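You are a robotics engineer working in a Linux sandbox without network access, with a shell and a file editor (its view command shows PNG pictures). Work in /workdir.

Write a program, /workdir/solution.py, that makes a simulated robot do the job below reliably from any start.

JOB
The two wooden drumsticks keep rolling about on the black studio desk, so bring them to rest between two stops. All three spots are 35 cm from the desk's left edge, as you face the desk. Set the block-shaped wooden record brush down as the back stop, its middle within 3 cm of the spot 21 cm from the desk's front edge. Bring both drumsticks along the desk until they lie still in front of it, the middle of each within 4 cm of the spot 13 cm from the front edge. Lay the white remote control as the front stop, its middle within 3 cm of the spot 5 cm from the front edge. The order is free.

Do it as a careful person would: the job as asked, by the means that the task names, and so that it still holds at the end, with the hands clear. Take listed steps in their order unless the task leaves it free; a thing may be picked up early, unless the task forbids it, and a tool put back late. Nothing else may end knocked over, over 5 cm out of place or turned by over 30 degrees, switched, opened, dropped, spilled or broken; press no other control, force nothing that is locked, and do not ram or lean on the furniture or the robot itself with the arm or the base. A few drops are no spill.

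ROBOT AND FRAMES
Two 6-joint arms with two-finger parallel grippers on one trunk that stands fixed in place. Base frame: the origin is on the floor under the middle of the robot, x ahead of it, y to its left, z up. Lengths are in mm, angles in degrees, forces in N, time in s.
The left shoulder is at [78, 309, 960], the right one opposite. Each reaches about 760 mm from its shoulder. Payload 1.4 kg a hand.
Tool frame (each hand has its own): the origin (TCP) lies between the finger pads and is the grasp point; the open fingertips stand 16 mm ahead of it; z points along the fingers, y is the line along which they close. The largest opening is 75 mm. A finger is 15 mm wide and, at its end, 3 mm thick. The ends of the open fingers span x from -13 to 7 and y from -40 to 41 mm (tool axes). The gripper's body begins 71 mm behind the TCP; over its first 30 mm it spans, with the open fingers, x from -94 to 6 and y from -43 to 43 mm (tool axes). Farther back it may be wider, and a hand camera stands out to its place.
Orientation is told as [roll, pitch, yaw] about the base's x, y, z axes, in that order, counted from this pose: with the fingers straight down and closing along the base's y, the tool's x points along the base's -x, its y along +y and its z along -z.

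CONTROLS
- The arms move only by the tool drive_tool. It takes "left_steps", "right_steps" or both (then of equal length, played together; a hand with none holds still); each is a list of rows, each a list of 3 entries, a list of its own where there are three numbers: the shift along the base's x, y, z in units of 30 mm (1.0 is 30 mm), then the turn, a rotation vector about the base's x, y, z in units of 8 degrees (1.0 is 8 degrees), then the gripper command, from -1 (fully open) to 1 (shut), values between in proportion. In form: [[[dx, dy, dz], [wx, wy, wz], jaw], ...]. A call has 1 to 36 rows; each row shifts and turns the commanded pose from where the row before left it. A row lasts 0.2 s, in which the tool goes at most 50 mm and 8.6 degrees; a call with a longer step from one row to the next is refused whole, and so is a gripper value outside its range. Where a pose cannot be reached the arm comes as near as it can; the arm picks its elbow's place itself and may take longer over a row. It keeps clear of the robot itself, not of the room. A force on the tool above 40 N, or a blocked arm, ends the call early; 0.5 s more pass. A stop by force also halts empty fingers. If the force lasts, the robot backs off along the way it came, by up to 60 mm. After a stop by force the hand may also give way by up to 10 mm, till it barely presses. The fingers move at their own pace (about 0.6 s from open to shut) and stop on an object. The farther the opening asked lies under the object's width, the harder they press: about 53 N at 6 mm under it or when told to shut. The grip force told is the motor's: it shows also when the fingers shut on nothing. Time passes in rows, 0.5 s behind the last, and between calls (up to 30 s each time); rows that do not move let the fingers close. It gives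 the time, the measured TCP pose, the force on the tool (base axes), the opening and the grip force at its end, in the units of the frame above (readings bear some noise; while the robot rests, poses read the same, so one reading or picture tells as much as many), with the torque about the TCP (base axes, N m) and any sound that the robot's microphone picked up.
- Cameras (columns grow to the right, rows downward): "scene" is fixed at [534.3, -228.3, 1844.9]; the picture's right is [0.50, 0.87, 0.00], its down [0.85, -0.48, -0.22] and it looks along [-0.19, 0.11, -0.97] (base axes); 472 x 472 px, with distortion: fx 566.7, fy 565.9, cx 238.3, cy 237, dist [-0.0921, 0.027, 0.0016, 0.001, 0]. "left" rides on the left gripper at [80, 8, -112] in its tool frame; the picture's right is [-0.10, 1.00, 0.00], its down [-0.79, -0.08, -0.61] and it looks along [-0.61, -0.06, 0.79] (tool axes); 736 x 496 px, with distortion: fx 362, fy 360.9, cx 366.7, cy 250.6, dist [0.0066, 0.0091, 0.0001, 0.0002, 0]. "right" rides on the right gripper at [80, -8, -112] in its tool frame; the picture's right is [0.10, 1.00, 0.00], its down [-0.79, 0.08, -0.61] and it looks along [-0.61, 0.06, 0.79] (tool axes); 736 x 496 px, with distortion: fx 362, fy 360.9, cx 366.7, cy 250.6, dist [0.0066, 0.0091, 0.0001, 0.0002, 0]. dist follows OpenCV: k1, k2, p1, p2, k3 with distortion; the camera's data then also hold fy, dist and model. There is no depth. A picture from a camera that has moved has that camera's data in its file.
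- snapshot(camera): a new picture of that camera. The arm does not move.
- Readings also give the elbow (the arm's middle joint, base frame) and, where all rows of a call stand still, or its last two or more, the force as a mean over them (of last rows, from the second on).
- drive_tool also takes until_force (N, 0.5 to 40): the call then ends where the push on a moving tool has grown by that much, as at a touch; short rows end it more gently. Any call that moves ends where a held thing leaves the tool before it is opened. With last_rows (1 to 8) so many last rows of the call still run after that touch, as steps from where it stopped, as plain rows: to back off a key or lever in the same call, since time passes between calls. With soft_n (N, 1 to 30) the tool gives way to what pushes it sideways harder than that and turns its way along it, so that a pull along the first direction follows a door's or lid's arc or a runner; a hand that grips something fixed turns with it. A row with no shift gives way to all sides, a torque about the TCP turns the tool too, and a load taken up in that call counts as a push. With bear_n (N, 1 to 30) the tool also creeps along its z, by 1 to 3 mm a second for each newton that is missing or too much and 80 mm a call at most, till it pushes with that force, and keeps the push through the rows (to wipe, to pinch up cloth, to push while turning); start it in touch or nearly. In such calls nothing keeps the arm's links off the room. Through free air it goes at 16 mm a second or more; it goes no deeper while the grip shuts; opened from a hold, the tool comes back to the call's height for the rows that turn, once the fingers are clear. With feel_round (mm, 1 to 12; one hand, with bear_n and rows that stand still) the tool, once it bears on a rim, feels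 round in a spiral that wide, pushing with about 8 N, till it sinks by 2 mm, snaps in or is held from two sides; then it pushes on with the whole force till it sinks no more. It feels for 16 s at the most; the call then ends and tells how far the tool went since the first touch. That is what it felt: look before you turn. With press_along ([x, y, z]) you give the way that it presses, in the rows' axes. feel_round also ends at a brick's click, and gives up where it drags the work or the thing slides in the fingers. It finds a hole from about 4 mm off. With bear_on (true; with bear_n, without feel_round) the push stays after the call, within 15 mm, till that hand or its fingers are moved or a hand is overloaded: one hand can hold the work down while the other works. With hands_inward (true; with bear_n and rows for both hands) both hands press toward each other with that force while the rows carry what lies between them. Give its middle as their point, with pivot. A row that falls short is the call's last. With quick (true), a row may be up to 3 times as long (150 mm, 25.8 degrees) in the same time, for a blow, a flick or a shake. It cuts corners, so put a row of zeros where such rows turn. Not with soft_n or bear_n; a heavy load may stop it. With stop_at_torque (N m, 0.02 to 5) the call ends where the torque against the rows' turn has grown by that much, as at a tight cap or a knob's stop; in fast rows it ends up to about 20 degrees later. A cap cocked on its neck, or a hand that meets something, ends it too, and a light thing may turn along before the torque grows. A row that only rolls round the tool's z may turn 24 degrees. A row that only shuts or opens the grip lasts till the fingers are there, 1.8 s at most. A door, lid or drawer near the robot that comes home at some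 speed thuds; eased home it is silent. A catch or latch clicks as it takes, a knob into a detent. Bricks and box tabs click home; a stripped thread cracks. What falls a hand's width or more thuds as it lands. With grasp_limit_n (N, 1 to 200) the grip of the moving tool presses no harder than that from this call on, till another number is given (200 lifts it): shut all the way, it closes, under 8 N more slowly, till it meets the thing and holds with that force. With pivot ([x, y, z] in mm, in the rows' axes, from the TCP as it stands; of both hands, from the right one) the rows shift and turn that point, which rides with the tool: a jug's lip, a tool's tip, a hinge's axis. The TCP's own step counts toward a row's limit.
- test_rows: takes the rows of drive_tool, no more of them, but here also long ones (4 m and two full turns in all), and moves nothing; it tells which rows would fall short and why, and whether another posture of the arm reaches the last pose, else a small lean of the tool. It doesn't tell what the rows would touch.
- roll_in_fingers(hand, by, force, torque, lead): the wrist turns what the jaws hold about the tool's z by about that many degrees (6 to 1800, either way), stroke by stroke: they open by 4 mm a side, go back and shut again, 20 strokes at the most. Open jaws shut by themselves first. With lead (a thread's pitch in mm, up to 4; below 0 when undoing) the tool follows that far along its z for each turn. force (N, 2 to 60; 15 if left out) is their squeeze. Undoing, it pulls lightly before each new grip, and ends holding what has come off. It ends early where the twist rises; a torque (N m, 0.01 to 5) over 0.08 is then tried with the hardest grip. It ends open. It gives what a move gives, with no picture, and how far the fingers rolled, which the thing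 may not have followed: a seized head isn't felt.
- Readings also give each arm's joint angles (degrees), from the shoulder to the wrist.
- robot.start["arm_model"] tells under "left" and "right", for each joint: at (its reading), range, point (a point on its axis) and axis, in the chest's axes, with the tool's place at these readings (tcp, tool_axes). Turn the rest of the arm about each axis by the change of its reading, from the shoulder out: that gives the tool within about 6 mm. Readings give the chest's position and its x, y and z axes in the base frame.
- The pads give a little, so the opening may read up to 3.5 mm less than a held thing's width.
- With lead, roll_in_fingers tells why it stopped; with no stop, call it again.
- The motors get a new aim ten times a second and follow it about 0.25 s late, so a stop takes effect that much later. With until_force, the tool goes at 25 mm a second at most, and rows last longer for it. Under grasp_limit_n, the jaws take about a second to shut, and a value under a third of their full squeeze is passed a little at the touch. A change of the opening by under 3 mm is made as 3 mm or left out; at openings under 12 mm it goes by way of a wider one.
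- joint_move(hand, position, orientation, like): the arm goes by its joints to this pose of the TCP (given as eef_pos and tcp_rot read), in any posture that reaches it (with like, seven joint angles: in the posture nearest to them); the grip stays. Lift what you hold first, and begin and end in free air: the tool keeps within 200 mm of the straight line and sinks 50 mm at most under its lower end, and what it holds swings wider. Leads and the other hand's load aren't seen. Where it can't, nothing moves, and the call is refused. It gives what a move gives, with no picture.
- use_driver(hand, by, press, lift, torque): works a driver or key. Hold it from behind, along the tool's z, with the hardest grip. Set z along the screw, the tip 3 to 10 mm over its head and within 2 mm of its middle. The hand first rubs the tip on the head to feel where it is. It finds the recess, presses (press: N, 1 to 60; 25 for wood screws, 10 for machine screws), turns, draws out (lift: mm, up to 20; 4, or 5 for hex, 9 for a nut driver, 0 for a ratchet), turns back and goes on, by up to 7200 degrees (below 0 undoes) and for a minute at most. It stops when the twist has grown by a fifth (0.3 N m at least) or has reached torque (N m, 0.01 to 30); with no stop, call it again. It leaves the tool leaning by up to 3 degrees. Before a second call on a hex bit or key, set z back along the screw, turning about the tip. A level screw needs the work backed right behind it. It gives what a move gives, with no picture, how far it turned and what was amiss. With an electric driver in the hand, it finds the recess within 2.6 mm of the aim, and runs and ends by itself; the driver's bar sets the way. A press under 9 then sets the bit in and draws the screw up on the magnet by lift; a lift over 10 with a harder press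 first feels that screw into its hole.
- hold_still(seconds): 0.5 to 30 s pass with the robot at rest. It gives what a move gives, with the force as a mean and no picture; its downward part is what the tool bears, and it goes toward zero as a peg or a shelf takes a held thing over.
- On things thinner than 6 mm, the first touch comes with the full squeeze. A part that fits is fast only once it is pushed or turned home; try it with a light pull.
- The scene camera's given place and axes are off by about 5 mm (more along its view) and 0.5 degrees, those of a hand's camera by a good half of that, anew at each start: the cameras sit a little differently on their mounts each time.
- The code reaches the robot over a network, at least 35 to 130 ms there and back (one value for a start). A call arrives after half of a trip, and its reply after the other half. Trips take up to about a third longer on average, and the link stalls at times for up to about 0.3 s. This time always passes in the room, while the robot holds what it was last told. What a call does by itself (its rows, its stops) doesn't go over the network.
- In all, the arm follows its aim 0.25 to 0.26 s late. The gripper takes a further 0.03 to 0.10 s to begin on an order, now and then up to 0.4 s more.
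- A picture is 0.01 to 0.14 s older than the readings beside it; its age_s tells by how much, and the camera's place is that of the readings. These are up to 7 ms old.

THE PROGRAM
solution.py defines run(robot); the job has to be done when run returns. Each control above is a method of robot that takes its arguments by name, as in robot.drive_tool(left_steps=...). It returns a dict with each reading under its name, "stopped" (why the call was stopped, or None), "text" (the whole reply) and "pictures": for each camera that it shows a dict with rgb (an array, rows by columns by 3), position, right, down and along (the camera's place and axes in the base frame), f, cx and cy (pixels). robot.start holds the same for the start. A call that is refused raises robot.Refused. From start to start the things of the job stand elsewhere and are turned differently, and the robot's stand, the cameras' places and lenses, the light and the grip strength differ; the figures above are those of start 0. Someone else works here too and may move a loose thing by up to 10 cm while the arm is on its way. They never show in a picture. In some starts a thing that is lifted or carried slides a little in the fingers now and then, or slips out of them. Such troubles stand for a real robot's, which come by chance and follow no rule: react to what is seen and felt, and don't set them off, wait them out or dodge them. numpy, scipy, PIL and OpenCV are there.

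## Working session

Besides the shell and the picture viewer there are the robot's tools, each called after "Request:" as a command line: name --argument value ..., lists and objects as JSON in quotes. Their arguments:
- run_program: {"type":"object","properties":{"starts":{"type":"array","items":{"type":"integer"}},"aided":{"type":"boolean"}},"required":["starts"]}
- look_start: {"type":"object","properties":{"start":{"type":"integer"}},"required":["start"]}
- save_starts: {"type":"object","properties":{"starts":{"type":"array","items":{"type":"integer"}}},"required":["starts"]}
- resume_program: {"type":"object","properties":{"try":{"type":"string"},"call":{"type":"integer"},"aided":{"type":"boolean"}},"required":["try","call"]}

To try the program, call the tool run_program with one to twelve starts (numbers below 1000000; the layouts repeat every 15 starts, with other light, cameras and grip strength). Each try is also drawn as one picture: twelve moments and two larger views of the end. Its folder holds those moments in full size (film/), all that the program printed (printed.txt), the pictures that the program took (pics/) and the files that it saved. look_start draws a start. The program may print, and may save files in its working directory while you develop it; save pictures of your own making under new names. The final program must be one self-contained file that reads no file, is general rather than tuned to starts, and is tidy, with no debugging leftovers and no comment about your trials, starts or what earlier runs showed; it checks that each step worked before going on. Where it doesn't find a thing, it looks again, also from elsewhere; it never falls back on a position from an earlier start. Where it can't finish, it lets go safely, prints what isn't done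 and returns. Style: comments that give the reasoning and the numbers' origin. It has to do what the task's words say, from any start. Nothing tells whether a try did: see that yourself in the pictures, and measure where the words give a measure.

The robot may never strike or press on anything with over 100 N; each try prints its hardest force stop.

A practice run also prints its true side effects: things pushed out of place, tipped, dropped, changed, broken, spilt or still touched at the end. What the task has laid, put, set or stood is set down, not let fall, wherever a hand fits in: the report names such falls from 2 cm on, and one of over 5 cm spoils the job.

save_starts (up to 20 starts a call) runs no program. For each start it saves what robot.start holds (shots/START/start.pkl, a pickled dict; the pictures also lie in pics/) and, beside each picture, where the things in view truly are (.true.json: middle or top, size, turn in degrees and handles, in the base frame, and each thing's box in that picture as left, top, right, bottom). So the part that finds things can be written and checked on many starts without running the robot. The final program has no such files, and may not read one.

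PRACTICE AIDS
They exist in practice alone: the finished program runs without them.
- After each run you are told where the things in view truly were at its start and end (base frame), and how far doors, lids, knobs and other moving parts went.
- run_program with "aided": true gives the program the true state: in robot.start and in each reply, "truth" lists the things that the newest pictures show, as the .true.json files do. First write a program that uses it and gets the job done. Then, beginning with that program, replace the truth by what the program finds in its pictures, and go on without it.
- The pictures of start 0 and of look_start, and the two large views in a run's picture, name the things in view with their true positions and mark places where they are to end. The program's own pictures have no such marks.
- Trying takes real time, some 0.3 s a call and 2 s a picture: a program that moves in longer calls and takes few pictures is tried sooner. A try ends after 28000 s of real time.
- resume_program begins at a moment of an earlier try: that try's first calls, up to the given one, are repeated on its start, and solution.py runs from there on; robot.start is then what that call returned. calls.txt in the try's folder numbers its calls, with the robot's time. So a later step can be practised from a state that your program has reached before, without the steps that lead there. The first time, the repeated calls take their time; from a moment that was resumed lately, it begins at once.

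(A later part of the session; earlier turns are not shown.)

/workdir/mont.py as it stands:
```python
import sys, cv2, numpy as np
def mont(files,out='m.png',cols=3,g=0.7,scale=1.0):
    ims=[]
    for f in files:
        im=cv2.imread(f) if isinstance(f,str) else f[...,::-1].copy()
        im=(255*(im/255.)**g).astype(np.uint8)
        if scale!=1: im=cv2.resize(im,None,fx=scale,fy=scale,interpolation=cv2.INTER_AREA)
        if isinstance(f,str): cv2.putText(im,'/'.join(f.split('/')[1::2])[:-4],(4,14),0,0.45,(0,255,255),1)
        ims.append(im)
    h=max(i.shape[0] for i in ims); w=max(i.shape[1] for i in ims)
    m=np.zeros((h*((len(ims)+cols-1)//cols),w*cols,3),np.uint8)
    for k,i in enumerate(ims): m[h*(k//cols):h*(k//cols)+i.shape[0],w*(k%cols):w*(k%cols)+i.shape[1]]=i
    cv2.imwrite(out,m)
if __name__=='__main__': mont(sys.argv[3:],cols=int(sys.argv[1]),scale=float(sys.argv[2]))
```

Request:
run_program --starts '[120,121,122,123,124,125,126,127]' --aided true

```text
start 120: the program ran to its end; ended at 249 s after 156 calls; force stops 0; side effects: none; picture: runs/010_start120/film.png
truly, at the start (base frame, mm): velvet brush middle [530.0, 21.0, 795.0], turned -90.0 degrees; studio desk top [490.0, -520.0, 780.0], turned -90.0 degrees; drumstick middle [430.0, -293.0, 787.0], turned -90.0 degrees; drumstick middle [385.0, -293.0, 787.0], turned -90.0 degrees; remote control middle [414.0, 173.0, 787.0], turned -160.0 degrees; remote control brightness two key middle [411.0, 148.0, 794.0], slid to -0.0 (shut 0.0, open 1.0); remote control pink key middle [417.0, 131.0, 794.0], slid to -0.0 (shut 0.0, open 1.0); remote control brightness five key middle [405.0, 165.0, 794.0], slid to -0.0 (shut 0.0, open 1.0); remote control brightness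 eight key middle [398.0, 182.0, 794.0], slid to -0.0 (shut 0.0, open 1.0); remote control brightness one key middle [422.0, 152.0, 794.0], slid to -0.0 (shut 0.0, open 1.0); remote control blue key middle [428.0, 135.0, 794.0], slid to -0.0 (shut 0.0, open 1.0); remote control brightness four key middle [415.0, 169.0, 794.0], slid to -0.0 (shut 0.0, open 1.0); remote control brightness seven key middle [409.0, 186.0, 794.0], slid to -0.0 (shut 0.0, open 1.0); remote control white key middle [432.0, 156.0, 794.0], slid to -0.0 (shut 0.0, open 1.0); remote control teal key middle [439.0, 139.0, 794.0], slid to -0.0 (shut 0.0, open 1.0); remote control brightness three key middle [426.0, 173.0, 794.0], slid to -0.0 (shut 0.0, open 1.0)
truly, at the end (base frame, mm): velvet brush middle [551.0, -49.0, 795.0], turned -92.0 degrees; studio desk top [490.0, -520.0, 780.0], turned -90.0 degrees; drumstick middle [494.0, -47.0, 787.0], turned -90.0 degrees; drumstick middle [457.0, -50.0, 787.0], turned -90.0 degrees; remote control middle [402.0, -51.0, 787.0], turned -180.0 degrees; music keyboard low g key middle [376.0, -415.0, 643.0], turned to -0.0 degrees (shut 0.0, open 4.0); music keyboard low a key middle [376.0, -439.0, 643.0], turned to -0.0 degrees (shut 0.0, open 4.0); music keyboard low d key middle [376.0, -345.0, 643.0], turned to -0.0 degrees (shut 0.0, open 4.0); music keyboard low f key middle [383.0, -390.0, 643.0], turned to -0.0 degrees (shut 0.0, open 4.0); music keyboard low e key middle [383.0, -370.0, 643.0], turned to -0.0 degrees (shut 0.0, open 4.0); music keyboard low b key middle [383.0, -464.0, 643.0], turned to -0.0 degrees (shut 0.0, open 4.0); music keyboard middle c key middle [383.0, -484.0, 643.0], turned to -0.0 degrees (shut 0.0, open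 4.0); music keyboard low c key middle [383.0, -320.0, 643.0], turned to -0.0 degrees (shut 0.0, open 4.0); music keyboard middle d key middle [376.0, -509.0, 643.0], turned to -0.0 degrees (shut 0.0, open 4.0); music keyboard low f sharp key middle [415.0, -404.0, 649.0], turned to -0.0 degrees (shut 0.0, open 4.0); music keyboard low g sharp key middle [415.0, -427.0, 649.0], turned to -0.0 degrees (shut 0.0, open 4.0)
truly, parts that move: remote control brightness two key slides from 0 (shut) to 1 (open) mm: -0 at the start, -0 to -0 on the way, -0 at the end; remote control pink key slides from 0 (shut) to 1 (open) mm: -0 at the start, -0 to -0 on the way, -0 at the end; remote control brightness five key slides from 0 (shut) to 1 (open) mm: -0 at the start, -0 to -0 on the way, -0 at the end; remote control brightness eight key slides from 0 (shut) to 1 (open) mm: -0 at the start, -0 to -0 on the way, -0 at the end; remote control brightness one key slides from 0 (shut) to 1 (open) mm: -0 at the start, -0 to -0 on the way, -0 at the end; remote control blue key slides from 0 (shut) to 1 (open) mm: -0 at the start, -0 to -0 on the way, -0 at the end; remote control brightness four key slides from 0 (shut) to 1 (open) mm: -0 at the start, -0 to -0 on the way, -0 at the end; remote control brightness seven key slides from 0 (shut) to 1 (open) mm: -0 at the start, -0 to -0 on the way, -0 at the end
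Done: record brush 12 mm from its spot.
Done: drumstick 14 mm from its spot.
Done: drumstick 25 mm from its spot.
Done: remote control 1 mm from its spot.

start 121: the program ran to its end; ended at 241 s after 151 calls; force stops 0; side effects: none; picture: runs/010_start121/film.png
truly, at the start (base frame, mm): velvet brush middle [525.0, 18.0, 795.0], turned -90.0 degrees; studio desk top [490.0, -520.0, 780.0], turned -90.0 degrees; drumstick middle [430.0, -293.0, 787.0], turned -90.0 degrees; drumstick middle [394.0, -249.0, 787.0], turned 91.0 degrees; remote control middle [386.0, 208.0, 787.0], turned -160.0 degrees; remote control pink key middle [389.0, 166.0, 794.0], slid to -0.0 (shut 0.0, open 1.0); remote control brightness two key middle [383.0, 183.0, 794.0], slid to -0.0 (shut 0.0, open 1.0); remote control blue key middle [400.0, 170.0, 794.0], slid to -0.0 (shut 0.0, open 1.0); remote control brightness one key middle [394.0, 187.0, 794.0], slid to -0.0 (shut 0.0, open 1.0); remote control teal key middle [411.0, 174.0, 794.0], slid to -0.0 (shut 0.0, open 1.0); remote control brightness five key middle [377.0, 200.0, 794.0], slid to -0.0 (shut 0.0, open 1.0); remote control white key middle [404.0, 191.0, 794.0], slid to -0.0 (shut 0.0, open 1.0); remote control brightness four key middle [387.0, 204.0, 794.0], slid to -0.0 (shut 0.0, open 1.0); remote control brightness eight key middle [370.0, 217.0, 794.0], slid to -0.0 (shut 0.0, open 1.0); remote control brightness three key middle [398.0, 208.0, 794.0], slid to -0.0 (shut 0.0, open 1.0); remote control brightness seven key middle [381.0, 221.0, 794.0], slid to -0.0 (shut 0.0, open 1.0)
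truly, at the end (base frame, mm): velvet brush middle [555.0, -48.0, 795.0], turned -89.0 degrees; studio desk top [490.0, -520.0, 780.0], turned -90.0 degrees; drumstick middle [499.0, -55.0, 787.0], turned -90.0 degrees; drumstick middle [459.0, -49.0, 787.0], turned 91.0 degrees; remote control middle [396.0, -56.0, 787.0], turned -178.0 degrees; music keyboard low g key middle [376.0, -415.0, 643.0], turned to -0.0 degrees (shut 0.0, open 4.0); music keyboard low a key middle [376.0, -439.0, 643.0], turned to -0.0 degrees (shut 0.0, open 4.0); music keyboard low f key middle [383.0, -390.0, 643.0], turned to -0.0 degrees (shut 0.0, open 4.0); music keyboard low d key middle [376.0, -345.0, 643.0], turned to -0.0 degrees (shut 0.0, open 4.0); music keyboard low e key middle [383.0, -370.0, 643.0], turned to -0.0 degrees (shut 0.0, open 4.0); music keyboard low b key middle [383.0, -464.0, 643.0], turned to -0.0 degrees (shut 0.0, open 4.0); music keyboard middle c key middle [383.0, -484.0, 643.0], turned to -0.0 degrees (shut 0.0, open 4.0); music keyboard middle d key middle [376.0, -509.0, 643.0], turned to -0.0 degrees (shut 0.0, open 4.0); music keyboard low c key middle [383.0, -320.0, 643.0], turned to -0.0 degrees (shut 0.0, open 4.0); music keyboard low f sharp key middle [415.0, -404.0, 649.0], turned to -0.0 degrees (shut 0.0, open 4.0); music keyboard low g sharp key middle [415.0, -427.0, 649.0], turned to -0.0 degrees (shut 0.0, open 4.0)
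truly, parts that move: remote control pink key slides from 0 (shut) to 1 (open) mm: -0 at the start, -0 to -0 on the way, -0 at the end; remote control brightness two key slides from 0 (shut) to 1 (open) mm: -0 at the start, -0 to -0 on the way, -0 at the end; remote control blue key slides from 0 (shut) to 1 (open) mm: -0 at the start, -0 to -0 on the way, -0 at the end; remote control brightness one key slides from 0 (shut) to 1 (open) mm: -0 at the start, -0 to -0 on the way, -0 at the end; remote control teal key slides from 0 (shut) to 1 (open) mm: -0 at the start, -0 to -0 on the way, -0 at the end; remote control brightness five key slides from 0 (shut) to 1 (open) mm: -0 at the start, -0 to -0 on the way, -0 at the end; remote control white key slides from 0 (shut) to 1 (open) mm: -0 at the start, -0 to -0 on the way, -0 at the end; remote control brightness four key slides from 0 (shut) to 1 (open) mm: -0 at the start, -0 to -0 on the way, -0 at the end
Done: record brush 11 mm from its spot.
Done: drumstick 16 mm from its spot.
Done: drumstick 24 mm from its spot.
Done: remote control 8 mm from its spot.

start 122: the program ran to its end; ended at 238 s after 146 calls; force stops 0; side effects: none; picture: runs/010_start122/film.png
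truly, at the start (base frame, mm): velvet brush middle [461.0, 79.0, 795.0], turned -90.0 degrees; studio desk top [490.0, -520.0, 780.0], turned -90.0 degrees; drumstick middle [462.0, -237.0, 787.0], turned 94.0 degrees; drumstick middle [385.0, -293.0, 787.0], turned -90.0 degrees; remote control middle [410.0, 226.0, 787.0], turned -160.0 degrees; remote control brightness eight key middle [394.0, 235.0, 794.0], slid to -0.0 (shut 0.0, open 1.0); remote control brightness seven key middle [405.0, 239.0, 794.0], slid to -0.0 (shut 0.0, open 1.0); remote control brightness six key middle [416.0, 243.0, 794.0], slid to -0.0 (shut 0.0, open 1.0); remote control brightness five key middle [401.0, 218.0, 794.0], slid to -0.0 (shut 0.0, open 1.0); remote control brightness four key middle [411.0, 222.0, 794.0], slid to -0.0 (shut 0.0, open 1.0); remote control brightness three key middle [422.0, 226.0, 794.0], slid to -0.0 (shut 0.0, open 1.0); remote control brightness two key middle [407.0, 201.0, 794.0], slid to -0.0 (shut 0.0, open 1.0); remote control brightness one key middle [418.0, 205.0, 794.0], slid to -0.0 (shut 0.0, open 1.0); remote control white key middle [428.0, 209.0, 794.0], slid to -0.0 (shut 0.0, open 1.0); remote control pink key middle [413.0, 184.0, 794.0], slid to -0.0 (shut 0.0, open 1.0); remote control blue key middle [424.0, 188.0, 794.0], slid to -0.0 (shut 0.0, open 1.0)
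truly, at the end (base frame, mm): velvet brush middle [550.0, -54.0, 795.0], turned -92.0 degrees; studio desk top [490.0, -520.0, 780.0], turned -90.0 degrees; drumstick middle [484.0, -50.0, 787.0], turned 90.0 degrees; drumstick middle [449.0, -49.0, 787.0], turned -90.0 degrees; remote control middle [398.0, -60.0, 787.0], turned 179.0 degrees; music keyboard low g key middle [376.0, -415.0, 643.0], turned to -0.0 degrees (shut 0.0, open 4.0); music keyboard low a key middle [376.0, -439.0, 643.0], turned to -0.0 degrees (shut 0.0, open 4.0); music keyboard low f key middle [383.0, -390.0, 643.0], turned to -0.0 degrees (shut 0.0, open 4.0); music keyboard low d key middle [376.0, -345.0, 643.0], turned to -0.0 degrees (shut 0.0, open 4.0); music keyboard low e key middle [383.0, -370.0, 643.0], turned to -0.0 degrees (shut 0.0, open 4.0); music keyboard low b key middle [383.0, -464.0, 643.0], turned to -0.0 degrees (shut 0.0, open 4.0); music keyboard middle c key middle [383.0, -484.0, 643.0], turned to -0.0 degrees (shut 0.0, open 4.0); music keyboard middle d key middle [376.0, -509.0, 643.0], turned to -0.0 degrees (shut 0.0, open 4.0); music keyboard low c key middle [383.0, -320.0, 643.0], turned to -0.0 degrees (shut 0.0, open 4.0); music keyboard low f sharp key middle [415.0, -404.0, 649.0], turned to -0.0 degrees (shut 0.0, open 4.0); music keyboard low g sharp key middle [415.0, -427.0, 649.0], turned to -0.0 degrees (shut 0.0, open 4.0)
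truly, parts that move: remote control brightness eight key slides from 0 (shut) to 1 (open) mm: -0 at the start, -0 to -0 on the way, -0 at the end; remote control brightness seven key slides from 0 (shut) to 1 (open) mm: -0 at the start, -0 to -0 on the way, -0 at the end; remote control brightness six key slides from 0 (shut) to 1 (open) mm: -0 at the start, -0 to -0 on the way, -0 at the end; remote control brightness five key slides from 0 (shut) to 1 (open) mm: -0 at the start, -0 to -0 on the way, -0 at the end; remote control brightness four key slides from 0 (shut) to 1 (open) mm: -0 at the start, -0 to -0 on the way, -0 at the end; remote control brightness three key slides from 0 (shut) to 1 (open) mm: -0 at the start, -0 to -0 on the way, -0 at the end; remote control brightness two key slides from 0 (shut) to 1 (open) mm: -0 at the start, -0 to -0 on the way, -0 at the end; remote control brightness one key slides from 0 (shut) to 1 (open) mm: -0 at the start, -0 to -0 on the way, -0 at the end
Moving the remote control: the left arm was stopped: stopped in row 7 (left hand): the held thing left the tool; the commanded pose is now the measured one; looking again.
Done: record brush 14 mm from its spot.
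Done: drumstick 5 mm from its spot.
Done: drumstick 35 mm from its spot.
Done: remote control 7 mm from its spot.

start 123: the program ran to its end; ended at 263 s after 162 calls; force stops 0; side effects: none; picture: runs/010_start123/film.png
truly, at the start (base frame, mm): velvet brush middle [521.0, 6.0, 795.0], turned -90.0 degrees; studio desk top [490.0, -520.0, 780.0], turned -90.0 degrees; drumstick middle [424.0, -277.0, 787.0], turned -92.0 degrees; drumstick middle [385.0, -293.0, 787.0], turned -90.0 degrees; remote control middle [398.0, 191.0, 787.0], turned -160.0 degrees; remote control pink key middle [401.0, 149.0, 794.0], slid to -0.0 (shut 0.0, open 1.0); remote control brightness two key middle [395.0, 166.0, 794.0], slid to -0.0 (shut 0.0, open 1.0); remote control brightness five key middle [389.0, 183.0, 794.0], slid to -0.0 (shut 0.0, open 1.0); remote control blue key middle [412.0, 153.0, 794.0], slid to -0.0 (shut 0.0, open 1.0); remote control brightness one key middle [406.0, 170.0, 794.0], slid to -0.0 (shut 0.0, open 1.0); remote control brightness eight key middle [382.0, 200.0, 794.0], slid to -0.0 (shut 0.0, open 1.0); remote control brightness four key middle [399.0, 187.0, 794.0], slid to -0.0 (shut 0.0, open 1.0); remote control teal key middle [423.0, 157.0, 794.0], slid to -0.0 (shut 0.0, open 1.0); remote control white key middle [416.0, 174.0, 794.0], slid to -0.0 (shut 0.0, open 1.0); remote control brightness seven key middle [393.0, 204.0, 794.0], slid to -0.0 (shut 0.0, open 1.0); remote control brightness three key middle [410.0, 191.0, 794.0], slid to -0.0 (shut 0.0, open 1.0)
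truly, at the end (base frame, mm): velvet brush middle [557.0, -53.0, 795.0], turned -90.0 degrees; studio desk top [490.0, -520.0, 780.0], turned -90.0 degrees; drumstick middle [498.0, -62.0, 787.0], turned -89.0 degrees; drumstick middle [459.0, -53.0, 787.0], turned -90.0 degrees; remote control middle [409.0, -58.0, 787.0], turned 180.0 degrees; music keyboard low g key middle [376.0, -415.0, 643.0], turned to -0.0 degrees (shut 0.0, open 4.0); music keyboard low a key middle [376.0, -439.0, 643.0], turned to -0.0 degrees (shut 0.0, open 4.0); music keyboard low f key middle [383.0, -390.0, 643.0], turned to -0.0 degrees (shut 0.0, open 4.0); music keyboard low d key middle [376.0, -345.0, 643.0], turned to -0.0 degrees (shut 0.0, open 4.0); music keyboard low e key middle [383.0, -370.0, 643.0], turned to -0.0 degrees (shut 0.0, open 4.0); music keyboard low b key middle [383.0, -464.0, 643.0], turned to -0.0 degrees (shut 0.0, open 4.0); music keyboard middle c key middle [383.0, -484.0, 643.0], turned to -0.0 degrees (shut 0.0, open 4.0); music keyboard middle d key middle [376.0, -509.0, 643.0], turned to -0.0 degrees (shut 0.0, open 4.0); music keyboard low c key middle [383.0, -320.0, 643.0], turned to -0.0 degrees (shut 0.0, open 4.0); music keyboard low f sharp key middle [415.0, -404.0, 649.0], turned to -0.0 degrees (shut 0.0, open 4.0); music keyboard low g sharp key middle [415.0, -427.0, 649.0], turned to -0.0 degrees (shut 0.0, open 4.0)
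truly, parts that move: remote control pink key slides from 0 (shut) to 1 (open) mm: -0 at the start, -0 to -0 on the way, -0 at the end; remote control brightness two key slides from 0 (shut) to 1 (open) mm: -0 at the start, -0 to -0 on the way, -0 at the end; remote control brightness five key slides from 0 (shut) to 1 (open) mm: -0 at the start, -0 to -0 on the way, -0 at the end; remote control blue key slides from 0 (shut) to 1 (open) mm: -0 at the start, -0 to -0 on the way, -0 at the end; remote control brightness one key slides from 0 (shut) to 1 (open) mm: -0 at the start, -0 to -0 on the way, -0 at the end; remote control brightness eight key slides from 0 (shut) to 1 (open) mm: -0 at the start, -0 to -0 on the way, -0 at the end; remote control brightness four key slides from 0 (shut) to 1 (open) mm: -0 at the start, -0 to -0 on the way, -0 at the end; remote control teal key slides from 0 (shut) to 1 (open) mm: -0 at the start, -0 to -0 on the way, -0 at the end
Moving the drumstick: the record brush has been moved; looking again.
Moving the drumstick: the record brush has been moved; looking again.
Moving the drumstick: the record brush has been moved; looking again.
Done: record brush 8 mm from its spot.
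Done: drumstick 14 mm from its spot.
Done: drumstick 25 mm from its spot.
Done: remote control 6 mm from its spot.

start 124: the program ran to its end; ended at 221 s after 143 calls; force stops 0; side effects: none; picture: runs/010_start124/film.png
truly, at the start (base frame, mm): velvet brush middle [493.0, -56.0, 795.0], turned -90.0 degrees; studio desk top [490.0, -520.0, 780.0], turned -90.0 degrees; drumstick middle [430.0, -293.0, 787.0], turned -90.0 degrees; drumstick middle [385.0, -293.0, 787.0], turned -90.0 degrees; remote control middle [400.0, 101.0, 787.0], turned -160.0 degrees; remote control brightness five key middle [391.0, 93.0, 794.0], slid to -0.0 (shut 0.0, open 1.0); remote control brightness eight key middle [384.0, 110.0, 794.0], slid to -0.0 (shut 0.0, open 1.0); remote control brightness two key middle [397.0, 76.0, 794.0], slid to -0.0 (shut 0.0, open 1.0); remote control pink key middle [403.0, 59.0, 794.0], slid to -0.0 (shut 0.0, open 1.0); remote control brightness four key middle [401.0, 97.0, 794.0], slid to -0.0 (shut 0.0, open 1.0); remote control brightness seven key middle [395.0, 114.0, 794.0], slid to -0.0 (shut 0.0, open 1.0); remote control brightness one key middle [408.0, 80.0, 794.0], slid to -0.0 (shut 0.0, open 1.0); remote control blue key middle [414.0, 63.0, 794.0], slid to -0.0 (shut 0.0, open 1.0); remote control brightness three key middle [412.0, 101.0, 794.0], slid to -0.0 (shut 0.0, open 1.0); remote control brightness six key middle [406.0, 118.0, 794.0], slid to -0.0 (shut 0.0, open 1.0); remote control white key middle [418.0, 84.0, 794.0], slid to -0.0 (shut 0.0, open 1.0)
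truly, at the end (base frame, mm): velvet brush middle [552.0, -52.0, 795.0], turned -87.0 degrees; studio desk top [490.0, -520.0, 780.0], turned -90.0 degrees; drumstick middle [494.0, -53.0, 787.0], turned -91.0 degrees; drumstick middle [461.0, -56.0, 787.0], turned -89.0 degrees; remote control middle [403.0, -52.0, 787.0], turned 180.0 degrees; music keyboard low g key middle [376.0, -415.0, 643.0], turned to -0.0 degrees (shut 0.0, open 4.0); music keyboard low a key middle [376.0, -439.0, 643.0], turned to -0.0 degrees (shut 0.0, open 4.0); music keyboard low d key middle [376.0, -345.0, 643.0], turned to -0.0 degrees (shut 0.0, open 4.0); music keyboard low f key middle [383.0, -390.0, 643.0], turned to -0.0 degrees (shut 0.0, open 4.0); music keyboard low e key middle [383.0, -370.0, 643.0], turned to -0.0 degrees (shut 0.0, open 4.0); music keyboard low b key middle [383.0, -464.0, 643.0], turned to -0.0 degrees (shut 0.0, open 4.0); music keyboard low c key middle [383.0, -320.0, 643.0], turned to -0.0 degrees (shut 0.0, open 4.0); music keyboard middle c key middle [383.0, -484.0, 643.0], turned to -0.0 degrees (shut 0.0, open 4.0); music keyboard lowest b key middle [383.0, -299.0, 643.0], turned to -0.0 degrees (shut 0.0, open 4.0); music keyboard middle d key middle [376.0, -509.0, 643.0], turned to -0.0 degrees (shut 0.0, open 4.0); music keyboard low f sharp key middle [415.0, -404.0, 649.0], turned to -0.0 degrees (shut 0.0, open 4.0)
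truly, parts that move: remote control brightness five key slides from 0 (shut) to 1 (open) mm: -0 at the start, -0 to -0 on the way, -0 at the end; remote control brightness eight key slides from 0 (shut) to 1 (open) mm: -0 at the start, -0 to -0 on the way, -0 at the end; remote control brightness two key slides from 0 (shut) to 1 (open) mm: -0 at the start, -0 to -0 on the way, -0 at the end; remote control pink key slides from 0 (shut) to 1 (open) mm: -0 at the start, -0 to -0 on the way, -0 at the end; remote control brightness four key slides from 0 (shut) to 1 (open) mm: -0 at the start, -0 to -0 on the way, -0 at the end; remote control brightness seven key slides from 0 (shut) to 1 (open) mm: -0 at the start, -0 to -0 on the way, -0 at the end; remote control brightness one key slides from 0 (shut) to 1 (open) mm: -0 at the start, -0 to -0 on the way, -0 at the end; remote control blue key slides from 0 (shut) to 1 (open) mm: -0 at the start, -0 to -0 on the way, -0 at the end
Moving the drumstick: the record brush has been moved; looking again.
Moving the drumstick: the record brush has been moved; looking again.
Moving the drumstick: the record brush has been moved; looking again.
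Done: record brush 10 mm from its spot.
Done: drumstick 12 mm from its spot.
Done: drumstick 21 mm from its spot.
Done: remote control 2 mm from its spot.

start 125: the program ran to its end; ended at 230 s after 133 calls; force stops 0; side effects: none; picture: runs/010_start125/film.png
truly, at the start (base frame, mm): velvet brush middle [558.0, -7.0, 795.0], turned -90.0 degrees; studio desk top [490.0, -520.0, 780.0], turned -90.0 degrees; drumstick middle [430.0, -293.0, 787.0], turned -90.0 degrees; drumstick middle [385.0, -293.0, 787.0], turned -90.0 degrees; remote control middle [381.0, 110.0, 787.0], turned -160.0 degrees; remote control brightness five key middle [372.0, 102.0, 794.0], slid to -0.0 (shut 0.0, open 1.0); remote control brightness eight key middle [365.0, 119.0, 794.0], slid to -0.0 (shut 0.0, open 1.0); remote control brightness two key middle [378.0, 85.0, 794.0], slid to -0.0 (shut 0.0, open 1.0); remote control pink key middle [384.0, 68.0, 794.0], slid to -0.0 (shut 0.0, open 1.0); remote control brightness four key middle [382.0, 106.0, 794.0], slid to -0.0 (shut 0.0, open 1.0); remote control brightness seven key middle [376.0, 123.0, 794.0], slid to -0.0 (shut 0.0, open 1.0); remote control brightness one key middle [389.0, 89.0, 794.0], slid to -0.0 (shut 0.0, open 1.0); remote control blue key middle [395.0, 72.0, 794.0], slid to -0.0 (shut 0.0, open 1.0); remote control brightness three key middle [393.0, 110.0, 794.0], slid to -0.0 (shut 0.0, open 1.0); remote control brightness six key middle [387.0, 127.0, 794.0], slid to -0.0 (shut 0.0, open 1.0); remote control white key middle [399.0, 93.0, 794.0], slid to -0.0 (shut 0.0, open 1.0)
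truly, at the end (base frame, mm): velvet brush middle [551.0, -53.0, 795.0], turned -86.0 degrees; studio desk top [490.0, -520.0, 780.0], turned -90.0 degrees; drumstick middle [497.0, -53.0, 787.0], turned -90.0 degrees; drumstick middle [461.0, -53.0, 787.0], turned -90.0 degrees; remote control middle [406.0, -57.0, 787.0], turned -179.0 degrees; music keyboard low g key middle [376.0, -415.0, 643.0], turned to -0.0 degrees (shut 0.0, open 4.0); music keyboard low a key middle [376.0, -439.0, 643.0], turned to -0.0 degrees (shut 0.0, open 4.0); music keyboard low f key middle [383.0, -390.0, 643.0], turned to -0.0 degrees (shut 0.0, open 4.0); music keyboard low d key middle [376.0, -345.0, 643.0], turned to -0.0 degrees (shut 0.0, open 4.0); music keyboard low e key middle [383.0, -370.0, 643.0], turned to -0.0 degrees (shut 0.0, open 4.0); music keyboard low b key middle [383.0, -464.0, 643.0], turned to -0.0 degrees (shut 0.0, open 4.0); music keyboard middle c key middle [383.0, -484.0, 643.0], turned to -0.0 degrees (shut 0.0, open 4.0); music keyboard middle d key middle [376.0, -509.0, 643.0], turned to -0.0 degrees (shut 0.0, open 4.0); music keyboard low c key middle [383.0, -320.0, 643.0], turned to -0.0 degrees (shut 0.0, open 4.0); music keyboard low f sharp key middle [415.0, -404.0, 649.0], turned to -0.0 degrees (shut 0.0, open 4.0); music keyboard low g sharp key middle [415.0, -427.0, 649.0], turned to -0.0 degrees (shut 0.0, open 4.0)
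truly, parts that move: remote control brightness five key slides from 0 (shut) to 1 (open) mm: -0 at the start, -0 to -0 on the way, -0 at the end; remote control brightness eight key slides from 0 (shut) to 1 (open) mm: -0 at the start, -0 to -0 on the way, -0 at the end; remote control brightness two key slides from 0 (shut) to 1 (open) mm: -0 at the start, -0 to -0 on the way, -0 at the end; remote control pink key slides from 0 (shut) to 1 (open) mm: -0 at the start, -0 to -0 on the way, -0 at the end; remote control brightness four key slides from 0 (shut) to 1 (open) mm: -0 at the start, -0 to -0 on the way, -0 at the end; remote control brightness seven key slides from 0 (shut) to 1 (open) mm: -0 at the start, -0 to -0 on the way, -0 at the end; remote control brightness one key slides from 0 (shut) to 1 (open) mm: -0 at the start, -0 to -0 on the way, -0 at the end; remote control blue key slides from 0 (shut) to 1 (open) mm: -0 at the start, -0 to -0 on the way, -0 at the end
Moving the record brush: the record brush is no longer where it was seen; looking again.
Moving the record brush: the record brush is no longer where it was seen; looking again.
Moving the drumstick: the record brush has been moved; looking again.
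Done: record brush 13 mm from its spot.
Done: drumstick 15 mm from its spot.
Done: drumstick 23 mm from its spot.
Done: remote control 3 mm from its spot.

start 126: the program ran to its end; ended at 249 s after 159 calls; force stops 1, the hardest at 40 N; side effects: none; picture: runs/010_start126/film.png
truly, at the start (base frame, mm): velvet brush middle [541.0, 71.0, 795.0], turned -90.0 degrees; studio desk top [490.0, -520.0, 780.0], turned -90.0 degrees; drumstick middle [440.0, -222.0, 787.0], turned 82.0 degrees; drumstick middle [385.0, -293.0, 787.0], turned -90.0 degrees; remote control middle [384.0, 149.0, 787.0], turned -160.0 degrees; remote control brightness seven key middle [379.0, 162.0, 794.0], slid to -0.0 (shut 0.0, open 1.0); remote control brightness six key middle [390.0, 166.0, 794.0], slid to -0.0 (shut 0.0, open 1.0); remote control brightness eight key middle [368.0, 158.0, 794.0], slid to -0.0 (shut 0.0, open 1.0); remote control brightness four key middle [385.0, 145.0, 794.0], slid to -0.0 (shut 0.0, open 1.0); remote control brightness three key middle [396.0, 149.0, 794.0], slid to -0.0 (shut 0.0, open 1.0); remote control brightness five key middle [375.0, 141.0, 794.0], slid to -0.0 (shut 0.0, open 1.0); remote control pink key middle [387.0, 107.0, 794.0], slid to -0.0 (shut 0.0, open 1.0); remote control blue key middle [398.0, 111.0, 794.0], slid to -0.0 (shut 0.0, open 1.0); remote control brightness two key middle [381.0, 124.0, 794.0], slid to -0.0 (shut 0.0, open 1.0); remote control teal key middle [409.0, 115.0, 794.0], slid to -0.0 (shut 0.0, open 1.0); remote control brightness one key middle [392.0, 128.0, 794.0], slid to -0.0 (shut 0.0, open 1.0)
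truly, at the end (base frame, mm): velvet brush middle [556.0, -50.0, 795.0], turned -89.0 degrees; studio desk top [490.0, -520.0, 780.0], turned -90.0 degrees; drumstick middle [496.0, -51.0, 787.0], turned 91.0 degrees; drumstick middle [462.0, -52.0, 787.0], turned -89.0 degrees; remote control middle [399.0, -55.0, 787.0], turned -180.0 degrees; music keyboard low g key middle [376.0, -415.0, 643.0], turned to -0.0 degrees (shut 0.0, open 4.0); music keyboard low a key middle [376.0, -439.0, 643.0], turned to -0.0 degrees (shut 0.0, open 4.0); music keyboard low d key middle [376.0, -345.0, 643.0], turned to -0.0 degrees (shut 0.0, open 4.0); music keyboard low f key middle [383.0, -390.0, 643.0], turned to -0.0 degrees (shut 0.0, open 4.0); music keyboard low e key middle [383.0, -370.0, 643.0], turned to -0.0 degrees (shut 0.0, open 4.0); music keyboard low b key middle [383.0, -464.0, 643.0], turned to -0.0 degrees (shut 0.0, open 4.0); music keyboard low c key middle [383.0, -320.0, 643.0], turned to -0.0 degrees (shut 0.0, open 4.0); music keyboard middle c key middle [383.0, -484.0, 643.0], turned to -0.0 degrees (shut 0.0, open 4.0); music keyboard middle d key middle [376.0, -509.0, 643.0], turned to -0.0 degrees (shut 0.0, open 4.0); remote control pink key middle [388.0, -95.0, 794.0], slid to -0.0 (shut 0.0, open 1.0); music keyboard lowest b key middle [383.0, -299.0, 643.0], turned to -0.0 degrees (shut 0.0, open 4.0)
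truly, parts that move: remote control brightness seven key slides from 0 (shut) to 1 (open) mm: -0 at the start, -0 to -0 on the way, -0 at the end; remote control brightness six key slides from 0 (shut) to 1 (open) mm: -0 at the start, -0 to -0 on the way, -0 at the end; remote control brightness eight key slides from 0 (shut) to 1 (open) mm: -0 at the start, -0 to -0 on the way, -0 at the end; remote control brightness four key slides from 0 (shut) to 1 (open) mm: -0 at the start, -0 to -0 on the way, -0 at the end; remote control brightness three key slides from 0 (shut) to 1 (open) mm: -0 at the start, -0 to -0 on the way, -0 at the end; remote control brightness five key slides from 0 (shut) to 1 (open) mm: -0 at the start, -0 to -0 on the way, -0 at the end; remote control pink key slides from 0 (shut) to 1 (open) mm: -0 at the start, -0 to -0 on the way, -0 at the end; remote control blue key slides from 0 (shut) to 1 (open) mm: -0 at the start, -0 to -0 on the way, -0 at the end
Moving the record brush: the left arm was stopped: stopped in row 1 (left hand): the force on the tool passed its limit at 40 N (the readings are from after the stop); the commanded pose is now the measured one; looking again.
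Moving the drumstick: the record brush has been moved; looking again.
Done: record brush 6 mm from its spot.
Done: drumstick 14 mm from its spot.
Done: drumstick 20 mm from its spot.
Done: remote control 3 mm from its spot.

start 127: the program ran to its end; ended at 274 s after 173 calls; force stops 0; side effects: none; picture: runs/010_start127/film.png
truly, at the start (base frame, mm): velvet brush middle [555.0, 25.0, 795.0], turned -90.0 degrees; studio desk top [490.0, -570.0, 780.0], turned -90.0 degrees; drumstick middle [465.0, -325.0, 787.0], turned -92.0 degrees; drumstick middle [381.0, -292.0, 787.0], turned 91.0 degrees; remote control middle [384.0, 159.0, 787.0], turned -160.0 degrees; remote control brightness seven key middle [379.0, 172.0, 794.0], slid to -0.0 (shut 0.0, open 1.0); remote control brightness six key middle [390.0, 176.0, 794.0], slid to -0.0 (shut 0.0, open 1.0); remote control brightness eight key middle [368.0, 168.0, 794.0], slid to -0.0 (shut 0.0, open 1.0); music keyboard lowest d key middle [376.0, -230.0, 643.0], turned to -0.0 degrees (shut 0.0, open 4.0); remote control brightness four key middle [385.0, 155.0, 794.0], slid to -0.0 (shut 0.0, open 1.0); remote control brightness three key middle [396.0, 159.0, 794.0], slid to -0.0 (shut 0.0, open 1.0); music keyboard lowest c key middle [383.0, -205.0, 643.0], turned to -0.0 degrees (shut 0.0, open 4.0); remote control brightness five key middle [375.0, 151.0, 794.0], slid to -0.0 (shut 0.0, open 1.0); music keyboard lowest c sharp key middle [415.0, -219.0, 649.0], turned to -0.0 degrees (shut 0.0, open 4.0); music keyboard lowest d sharp key middle [415.0, -242.0, 649.0], turned to -0.0 degrees (shut 0.0, open 4.0); music keyboard lowest e key middle [383.0, -255.0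, 643.0], turned to -0.0 degrees (shut 0.0, open 4.0)
truly, at the end (base frame, mm): velvet brush middle [555.0, -97.0, 795.0], turned -90.0 degrees; studio desk top [490.0, -570.0, 780.0], turned -90.0 degrees; drumstick middle [490.0, -103.0, 787.0], turned -90.0 degrees; drumstick middle [457.0, -99.0, 787.0], turned 90.0 degrees; remote control middle [394.0, -104.0, 787.0], turned -179.0 degrees; remote control pink key middle [383.0, -145.0, 794.0], slid to -0.0 (shut 0.0, open 1.0); remote control blue key middle [395.0, -144.0, 794.0], slid to -0.0 (shut 0.0, open 1.0); remote control brightness two key middle [383.0, -127.0, 794.0], slid to -0.0 (shut 0.0, open 1.0); remote control teal key middle [406.0, -144.0, 794.0], slid to -0.0 (shut 0.0, open 1.0); music keyboard low d key middle [376.0, -395.0, 643.0], turned to -0.0 degrees (shut 0.0, open 4.0); remote control brightness one key middle [394.0, -126.0, 794.0], slid to -0.0 (shut 0.0, open 1.0); music keyboard low e key middle [383.0, -420.0, 643.0], turned to -0.0 degrees (shut 0.0, open 4.0); music keyboard low g key middle [376.0, -465.0, 643.0], turned to -0.0 degrees (shut 0.0, open 4.0); music keyboard low c key middle [383.0, -370.0, 643.0], turned to -0.0 degrees (shut 0.0, open 4.0); music keyboard low f key middle [383.0, -440.0, 643.0], turned to -0.0 degrees (shut 0.0, open 4.0); remote control brightness five key middle [383.0, -109.0, 794.0], slid to -0.0 (shut 0.0, open 1.0)
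truly, parts that move: remote control brightness seven key slides from 0 (shut) to 1 (open) mm: -0 at the start, -0 to -0 on the way, -0 at the end; remote control brightness six key slides from 0 (shut) to 1 (open) mm: -0 at the start, -0 to -0 on the way, -0 at the end; remote control brightness eight key slides from 0 (shut) to 1 (open) mm: -0 at the start, -0 to -0 on the way, -0 at the end; music keyboard lowest d key turns from 0 (shut) to 4 (open) degrees: -0 at the start, -0 to -0 on the way, -0 at the end; remote control brightness four key slides from 0 (shut) to 1 (open) mm: -0 at the start, -0 to -0 on the way, -0 at the end; remote control brightness three key slides from 0 (shut) to 1 (open) mm: -0 at the start, -0 to -0 on the way, -0 at the end; music keyboard lowest c key turns from 0 (shut) to 4 (open) degrees: -0 at the start, -0 to -0 on the way, -0 at the end; remote control brightness five key slides from 0 (shut) to 1 (open) mm: -0 at the start, -0 to -0 on the way, -0 at the end
Done: record brush 9 mm from its spot.
Done: drumstick 8 mm from its spot.
Done: drumstick 26 mm from its spot.
Done: remote control 9 mm from its spot.
```

```bash
cd /workdir; grep -n -B22 -A8 "STOP" runs/010_start126/log.txt | cut -c1-260; grep -E "^(MOVE|SURVEY)|MISHAP" runs/010_start126/log.txt | cut -c1-250
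```

```text
51-    . remote control 0.41
52-    . stick 398.95
53-    . stick 416.43
54-    . stick 53.11
55-  WATCH (538.7,71.3,90.3) -> (538.7,71.3,90.3)
56-  #22 t38 l [519.9  37.6 811.5] lag [5.9 4.2 1.7] [-0.  -0.7  0.3] w 34.6 F [ 8 -2  2]
57-  #23 t39 l [516.8  35.5 811.2] lag [6.9 3.7 1.3] [-0.  -0.9  0.4] w 34.6 F [2 0 0]
58-  #24 snap9 scene velv[517, 32, 795]91/t1 drum[440, -222, 787]82 drum[385, -293, 787]90 remo[384, 149, 787]20
59-    . remote control 0.29
60-    . stick 399.59
61-    . stick 417.52
62-    . stick 39.23
63-  WATCH (515.3,35.2,90.4) -> (515.3,35.2,90.4)
64-  #25 t41 l [516.4  35.2 811. ] lag [8.6 3.2 9.7] [-0.2 -1.2  0.4] w 34.6 F [ 9 -3  5]
65-  #26 t42 l [516.1  35.1 810.7] lag [ 9.6  2.8 16.1] [-0.4 -1.6  0.4] w 34.6 F [ 9 -3  7]
66-  #27 t43 l [515.8  35.1 810.4] lag [10.3  2.4 21.5] [-0.5 -1.9  0.5] w 34.6 F [ 8 -2  8]
67-  #28 t43 l [515.6  35.  810.3] lag [10.8  1.9 26.9] [-0.8 -2.4  0.5] w 34.6 F [6 0 8]
68-  #29 t44 l [515.5  34.9 809.9] lag [11.4  1.4 31.9] [-0.9 -2.5  0.6] w 34.6 F [ 6  0 10]
69-  #30 t45 l [515.5  34.8 809.8] lag [11.9  0.8 36.9] [-1.2 -2.8  0.6] w 34.6 F [ 4  0 12]
70-  #31 t46 l [516.   34.1 808.6] lag [12.4  0.1 54.9] [-1.3 -2.9  0.9] w 34.9 F [-1  3 16]
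71-  #32 t48 l [516.3  33.9 809.6] lag [12.7 -0.1 34.9] [-1.5 -3.   0.9] w 34.9 F [-1  2 10]
72-  touch 12.0
73:  STOP t: 48.8
74-left_eef_pos: [514.9, 34.7, 798.0]
75-left_tcp_rot: [2.5, -25.3, -91.0]
76-left_force: [1.9, -0.8, -0.1]
77-left_mean force: [-0.41, 1.46, 9.74]
78-left_moment: [0.07, 0.06, 0.02]
79-left_grip_width: 58.7
80-left_finger_force: 0.1
81-left_joint angles: [27.6, 57.6, 0.0, 60.5, 47.6, 68.8, -60.2]
SURVEY (335.0,296.4,0.4) reco(526.2,71.3,90.2) drum(425.5,-222.4,82.0) drum(370.2,-291.5,90.0) remo(368.9,151.1,110.2)
SURVEY (335.0,296.4,0.4) reco(526.3,71.9,90.5) drum(425.5,-222.4,82.0) drum(370.2,-291.5,90.0) remo(369.1,151.1,110.2)
SURVEY (347.4,296.4,0.4) reco(538.7,71.3,90.3) drum(438.0,-222.1,82.0) drum(382.5,-291.5,90.0) remo(381.3,151.4,110.1)
MOVE ('record brush', array([   1., -180.,  -24.,    0.]), ['(538.7,71.3,90.3)', '(515.3,35.2,90.4)'], 0.0, 'record brush')
  MISHAP in drive the left arm was stopped: stopped in row 1 (left hand): the force on the tool passed its limit at 40 N (the readings are from after the stop); the commanded pose is now the measured one
SURVEY (347.4,296.4,0.4) reco(514.8,30.7,91.4) drum(438.0,-222.6,82.0) drum(382.5,-291.5,90.0) remo(381.4,151.4,110.1)
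MOVE ('record brush', array([ -1.,   0., -32., -20.]), ['(514.8,30.7,91.4)', '(555.0,-52.0,90.4)'], 0.0, None)
SURVEY (347.4,296.4,0.4) reco(554.2,-49.4,91.3) drum(438.0,-222.1,82.0) drum(382.5,-291.5,90.0) remo(381.5,151.0,110.1)
MOVE ('drumstick', array([ -1.,   0., -20.,   0.]), ['(438.0,-222.1,82.0)', '(438.0,-222.1,82.0)', '(493.3,-221.7,90.4)', '(492.0,-52.5,90.4)'], 0.0, None)
  MISHAP in watch the record brush has been moved
SURVEY (347.4,296.4,0.4) reco(553.9,-49.0,91.3) drum(493.3,-50.4,90.9) drum(382.4,-291.5,90.0) remo(381.4,151.1,110.2)
MOVE ('drumstick', array([-1.,  0., -8.,  0.]), ['(382.4,-291.5,90.0)', '(382.4,-291.5,90.0)', '(459.8,-290.9,90.4)', '(458.0,-52.8,90.4)'], 0.0, None)
SURVEY (347.4,296.4,0.4) reco(554.1,-48.9,91.5) drum(493.5,-49.9,90.9) drum(460.0,-48.5,90.8) remo(381.4,151.1,110.2)
MOVE ('remote control', array([   1., -180.,  -20.,    0.]), ['(381.4,151.1,110.2)', '(395.0,-53.2,90.4)'], 0.0, None)
SURVEY (347.4,296.4,0.4) reco(554.1,-49.2,91.4) drum(493.4,-49.9,90.9) drum(460.0,-48.5,90.8) remo(393.1,-65.6,91.2)
MOVE ('remote control', array([-1.,  0., -4.,  0.]), ['(393.1,-65.6,91.2)', '(395.0,-53.2,90.4)'], 0.0, None)
SURVEY (347.4,296.4,0.4) reco(554.0,-49.1,91.4) drum(493.5,-49.9,90.9) drum(460.1,-48.5,90.8) remo(396.8,-54.3,90.3)
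MOVE None
SURVEY (347.4,296.4,0.4) reco(554.0,-49.6,91.4) drum(493.5,-49.9,90.9) drum(460.1,-48.5,90.8) remo(396.9,-54.2,90.2)
```

```bash
cd /workdir && for s in 123 124 125; do echo == $s; grep -B4 "MISHAP" runs/010_start$s/log.txt | cut -c1-220; done; cat vh.py
```

```text
== 123
  WATCH (495.8,-212.8,90.1) -> (495.8,-212.8,90.1)
  #55 t90 r [ 492.7 -139.5  797.1] lag [-0.4 -3.3 -0.7] [0.  0.1 0. ] w 13.3 F [3 0 0]
  #56 snap16 scene velv[557, -53, 795]90 drum[494, -128, 789]91/t6 drum[385, -293, 787]90 remo[398, 191, 787]20
    . record brush 0.36
  MISHAP in watch the record brush has been moved
--
  #74 t120 r [ 486.9 -135.   795.4] lag [-2.9 -3.8 -0.1] [-0.1  0.  -0.1] w 13.6 F [-3 -2  0]
  #75 t122 r [ 489.4 -133.7  795.3] lag [-3.1 -3.9 -0.2] [-0.1 -0.2 -0.2] w 13.6 F [-5 -1  1]
  #76 snap21 scene velv[557, -53, 795]90 drum[489, -78, 787]91/t9 drum[385, -293, 787]90 remo[398, 191, 787]20
    . record brush 0.36
  MISHAP in watch the record brush has been moved
--
  WATCH (493.9,-81.9,89.9) -> (492.2,-81.9,90.2)
  #97 t155 r [ 498.  -166.8  796.6] lag [-1.6 -4.3  0.7] [ 0.2 -0.4  0.1] w 13.6 F [-7 -2  0]
  #98 snap27 scene velv[557, -53, 795]90 drum[498, -62, 787]91/t9 drum[385, -293, 787]90 remo[398, 191, 787]20
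    . record brush 0.36
  MISHAP in watch the record brush has been moved
== 124
  #57 t92 r [493.3 -56.4 799.3] lag [ 6.9 -0.6  4.1] [ 0.8 -0.8 -0. ] w 13.2 F [6 1 2]
  #58 t93 r [493.1 -56.3 799.4] lag [ 8.3 -0.1  4.2] [ 0.8 -1.4 -0.1] w 13.2 F [6 1 1]
  #59 snap18 scene velv[552, -52, 795]93 drum[499, -52, 787]90/t1 drum[385, -293, 787]90 remo[400, 101, 787]20
    . record brush 0.32
  MISHAP in watch the record brush has been moved
--
  WATCH (456.5,-219.1,90.3) -> (456.5,-219.1,90.3)
  #83 t132 r [ 459.5 -138.5  798.6] lag [-1.6 -1.2  1.7] [ 0.3 -0.   0.3] w 13.4 F [-8 -4  0]
  #84 snap25 scene velv[552, -52, 795]93 drum[494, -53, 787]89/t9 drum[464, -135, 789]90/t2 remo[400, 101, 787]20
    . record brush 0.31
  MISHAP in watch the record brush has been moved
--
  #108 t168 r [ 458.2 -109.6  797.2] lag [ 1.8 -1.2  5.1] [ 0.3 -0.2 -0. ] w 13.6 F [-7 -5  0]
  #109 t169 r [ 457.  -107.3  797.6] lag [ 1.9 -1.2  5.5] [ 0.3 -0.2  0.3] w 13.6 F [-4 -3  1]
  #110 snap31 scene velv[552, -52, 795]93 drum[494, -53, 787]89/t9 drum[461, -56, 787]91/t9 remo[400, 101, 787]20
    . record brush 0.31
  MISHAP in watch the record brush has been moved
== 125
  CLOSE (-1.9,1.5,-1.7)
  #15 t31 r [552.9 -37.6 835.3] lag [ 0.8 -1.1 -0.7] [0.  0.1 0. ] w 59.2 F [9 3 0]
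  #16 snap7 right velv[558, -7, 795]90 drum[430, -293, 787]90 drum[385, -293, 787]90 remo[381, 110, 787]20
    . record brush 0.27
  MISHAP in look_closely the record brush is no longer where it was seen
--
  CLOSE (0.2,0.2,-1.5)
  #22 t46 r [556.8 -49.1 841.7] lag [ 3.3 -2.5  9.8] [ 0.1 -0.9  0.3] w 59.2 F [0 0 2]
  #23 snap10 right velv[558, -7, 795]90 drum[430, -293, 787]90 drum[385, -293, 787]90 remo[381, 110, 787]20
    . record brush 0.32
  MISHAP in look_closely the record brush is no longer where it was seen
--
  WATCH (495.0,-134.2,90.5) -> (495.0,-134.2,90.5)
  #66 t121 r [494.9 -67.3 796.9] lag [ 1.4 -6.4  3.1] [-0.3 -0.5  0. ] w 13.3 F [-9 -4  1]
  #67 snap24 scene velv[551, -53, 795]94 drum[496, -53, 789]90/t3 drum[385, -293, 787]90 remo[381, 110, 787]20
    . record brush 0.29
  MISHAP in watch the record brush has been moved
# view hand pictures of a run with what the present finders see:  vh.py run [calls...]
import sys,pickle,glob,numpy as np,cv2, sol_dev as S
from mont import mont
def items(run):
    D=pickle.load(open(run+'/data.pkl','rb')); pic=None
    for d in D:
        if d[0] in('hand','scene'): pic=d
        else: yield pic[0],pic[1],pic[2],d[0],d[2],d[3]
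def refind(pic,fn,a):
    S.DBG.clear()
    if fn.startswith('find_block'):
        kind=[k for k in (S.BRUSH,S.REMOTE) if k.name==a[0][0]][0]
        r=S.find_block(pic,kind,S.Desk(*a[1])) if fn=='find_block' and len(a)==2 else S.find_block_closely(pic,kind,a[-1]); return kind,([] if r is None else [r])
    return S.STICK,[p for p,_ in S.find_sticks(pic,S.Desk(*a[0]),*a[1:])]
def draw(pic,kind,poses,tag):
    im=pic['rgb'].copy()
    if 'hidden' in pic: cv2.drawContours(im,cv2.findContours(pic['hidden'].astype(np.uint8),cv2.RETR_LIST,cv2.CHAIN_APPROX_SIMPLE)[0],-1,(0,128,255),1)
    for p in poses:
        o=S.placed(p,S.Thing(kind,p).outline()); h=7 if kind is S.STICK else kind.height
        for q in S.project(pic,np.c_[o,np.full(len(o),780+h)]): cv2.circle(im,(int(q[0]),int(q[1])),1,(0,255,0),-1)
    cv2.putText(im,tag+' '+str([round(float(v),2) for _,v in S.DBG]),(4,im.shape[0]-8),0,0.6,(255,255,0),2)
    return im
if __name__=='__main__':
    run=glob.glob('runs/'+sys.argv[1]+'*')[0]; want=list(map(int,sys.argv[2:])); ims=[]
    for cam,n,pic,fn,a,r in items(run):
        if (n in want) or (not want and cam=='hand'):
            kind,poses=refind(pic,fn,a); ims.append(draw(pic,kind,poses,f'#{n}'))
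    mont(ims,cols=3 if len(ims)>4 else 2,scale=0.66 if len(ims)>4 else 1,g=0.8)
```

```bash
cd /workdir && sed -n 28,56p runs/010_start126/log.txt | grep -v "^    \." | cut -c1-200; sed -n 73,100p runs/010_start126/log.txt | cut -c1-250; python3 vh.py 010_start123 56 76 98; cp m.png m1.png;  python3 vh.py 010_start125 14 16 21 23
```

```text
  #11 snap5 scene velv[541, 71, 795]90 drum[440, -222, 787]82 drum[385, -293, 787]90 remo[384, 149, 787]20
SURVEY (347.4,296.4,0.4) reco(538.7,71.3,90.3) drum(438.0,-222.1,82.0) drum(382.5,-291.5,90.0) remo(381.3,151.4,110.1)
MOVE ('record brush', array([   1., -180.,  -24.,    0.]), ['(538.7,71.3,90.3)', '(515.3,35.2,90.4)'], 0.0, 'record brush')
  #12 t26 l [540.2  98.7 858. ] lag [1.6 2.9 5.5] [ 0.2 -0.5  0.4] w 59.4 F [-12   5  -1]
  #13 snap6 left velv[541, 71, 795]90 drum[440, -222, 787]82 drum[385, -293, 787]90 remo[384, 149, 787]20
  CLOSE (-1.6,0.5,-0.9)
  #14 t28 l [538.6  88.2 840.1] lag [3.  1.4 8.2] [-0.2 -0.7  0.3] w 59.4 F [-1  1  1]
  #15 snap7 left velv[541, 71, 795]90 drum[440, -222, 787]82 drum[385, -293, 787]90 remo[384, 149, 787]20
  CLOSE (-0.6,0.5,-0.6)
  #16 t30 l [537.1  74.1 799.7] lag [2.  1.5 5.4] [-0.5 -0.5 -0.1] w 59.4 F [ 8 -3  0]
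  #17 t31 l [538.3  73.4 797.2] lag [ 3.2  0.8 12.1] [-0.5 -0.8 -0.1] w 59.4 F [2 1 3]
  #18 t32 l [538.5  73.6 797.6] lag [3.4 1.  2.8] [-0.5 -0.8 -0.1] w 59.4 F [-2  1  0]
  touch 0.1
  #19 t34 l [535.7  74.4 797. ] lag [0.6 1.8 2.2] [-0.1 -0.2 -0.1] w 34.9 F [ 6 -2  2]
  #20 t35 l [538.2  72.3 811.2] lag [0.7 2.3 1.8] [-0.1  0.1  0.1] w 34.9 F [-8  3 -1]
  #21 snap8 scene velv[538, 69, 795]90 drum[440, -222, 787]82 drum[385, -293, 787]90 remo[384, 149, 787]20
  WATCH (538.7,71.3,90.3) -> (538.7,71.3,90.3)
  #22 t38 l [519.9  37.6 811.5] lag [5.9 4.2 1.7] [-0.  -0.7  0.3] w 34.6 F [ 8 -2  2]
  STOP t: 48.8
left_eef_pos: [514.9, 34.7, 798.0]
left_tcp_rot: [2.5, -25.3, -91.0]
left_force: [1.9, -0.8, -0.1]
left_mean force: [-0.41, 1.46, 9.74]
left_moment: [0.07, 0.06, 0.02]
left_grip_width: 58.7
left_finger_force: 0.1
left_joint angles: [27.6, 57.6, 0.0, 60.5, 47.6, 68.8, -60.2]
left_elbow: [274.9, 188.0, 1101.1]
right_eef_pos: [163.9, -398.8, 999.0]
right_tcp_rot: [-0.3, 0.2, -45.1]
right_force: [0.3, -0.3, 0.3]
right_mean force: [-0.64, 0.81, -0.96]
right_moment: [0.0, 0.0, 0.0]
right_grip_width: 74.9
right_finger_force: 0.0
right_joint angles: [-43.7, -18.1, 0.0, 115.4, 82.9, 90.3, 1.4]

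  MISHAP in drive the left arm was stopped: stopped in row 1 (left hand): the force on the tool passed its limit at 40 N (the readings are from after the stop); the commanded pose is now the measured one
  #34 t51 l [511.5  36.9 852.7] lag [ -3.4   2.2 -12.3] [ 0.6  1.2 -0. ] w 59.0 F [-6  3 -2]
  #35 t55 l [163.6 358.  995.5] lag [-1.4 -2.  -4.5] [-0.8  0.2  0.3] w 59.0 F [ 1 -1 -1]
  #36 snap10 scene velv[517, 30, 795]91 drum[440, -222, 787]82 drum[385, -293, 787]90 remo[384, 149, 787]20
    . record brush 0.4
    . remote control 0.41
    . stick 398.96
    . stick 417.26
    . stick 53.4
```

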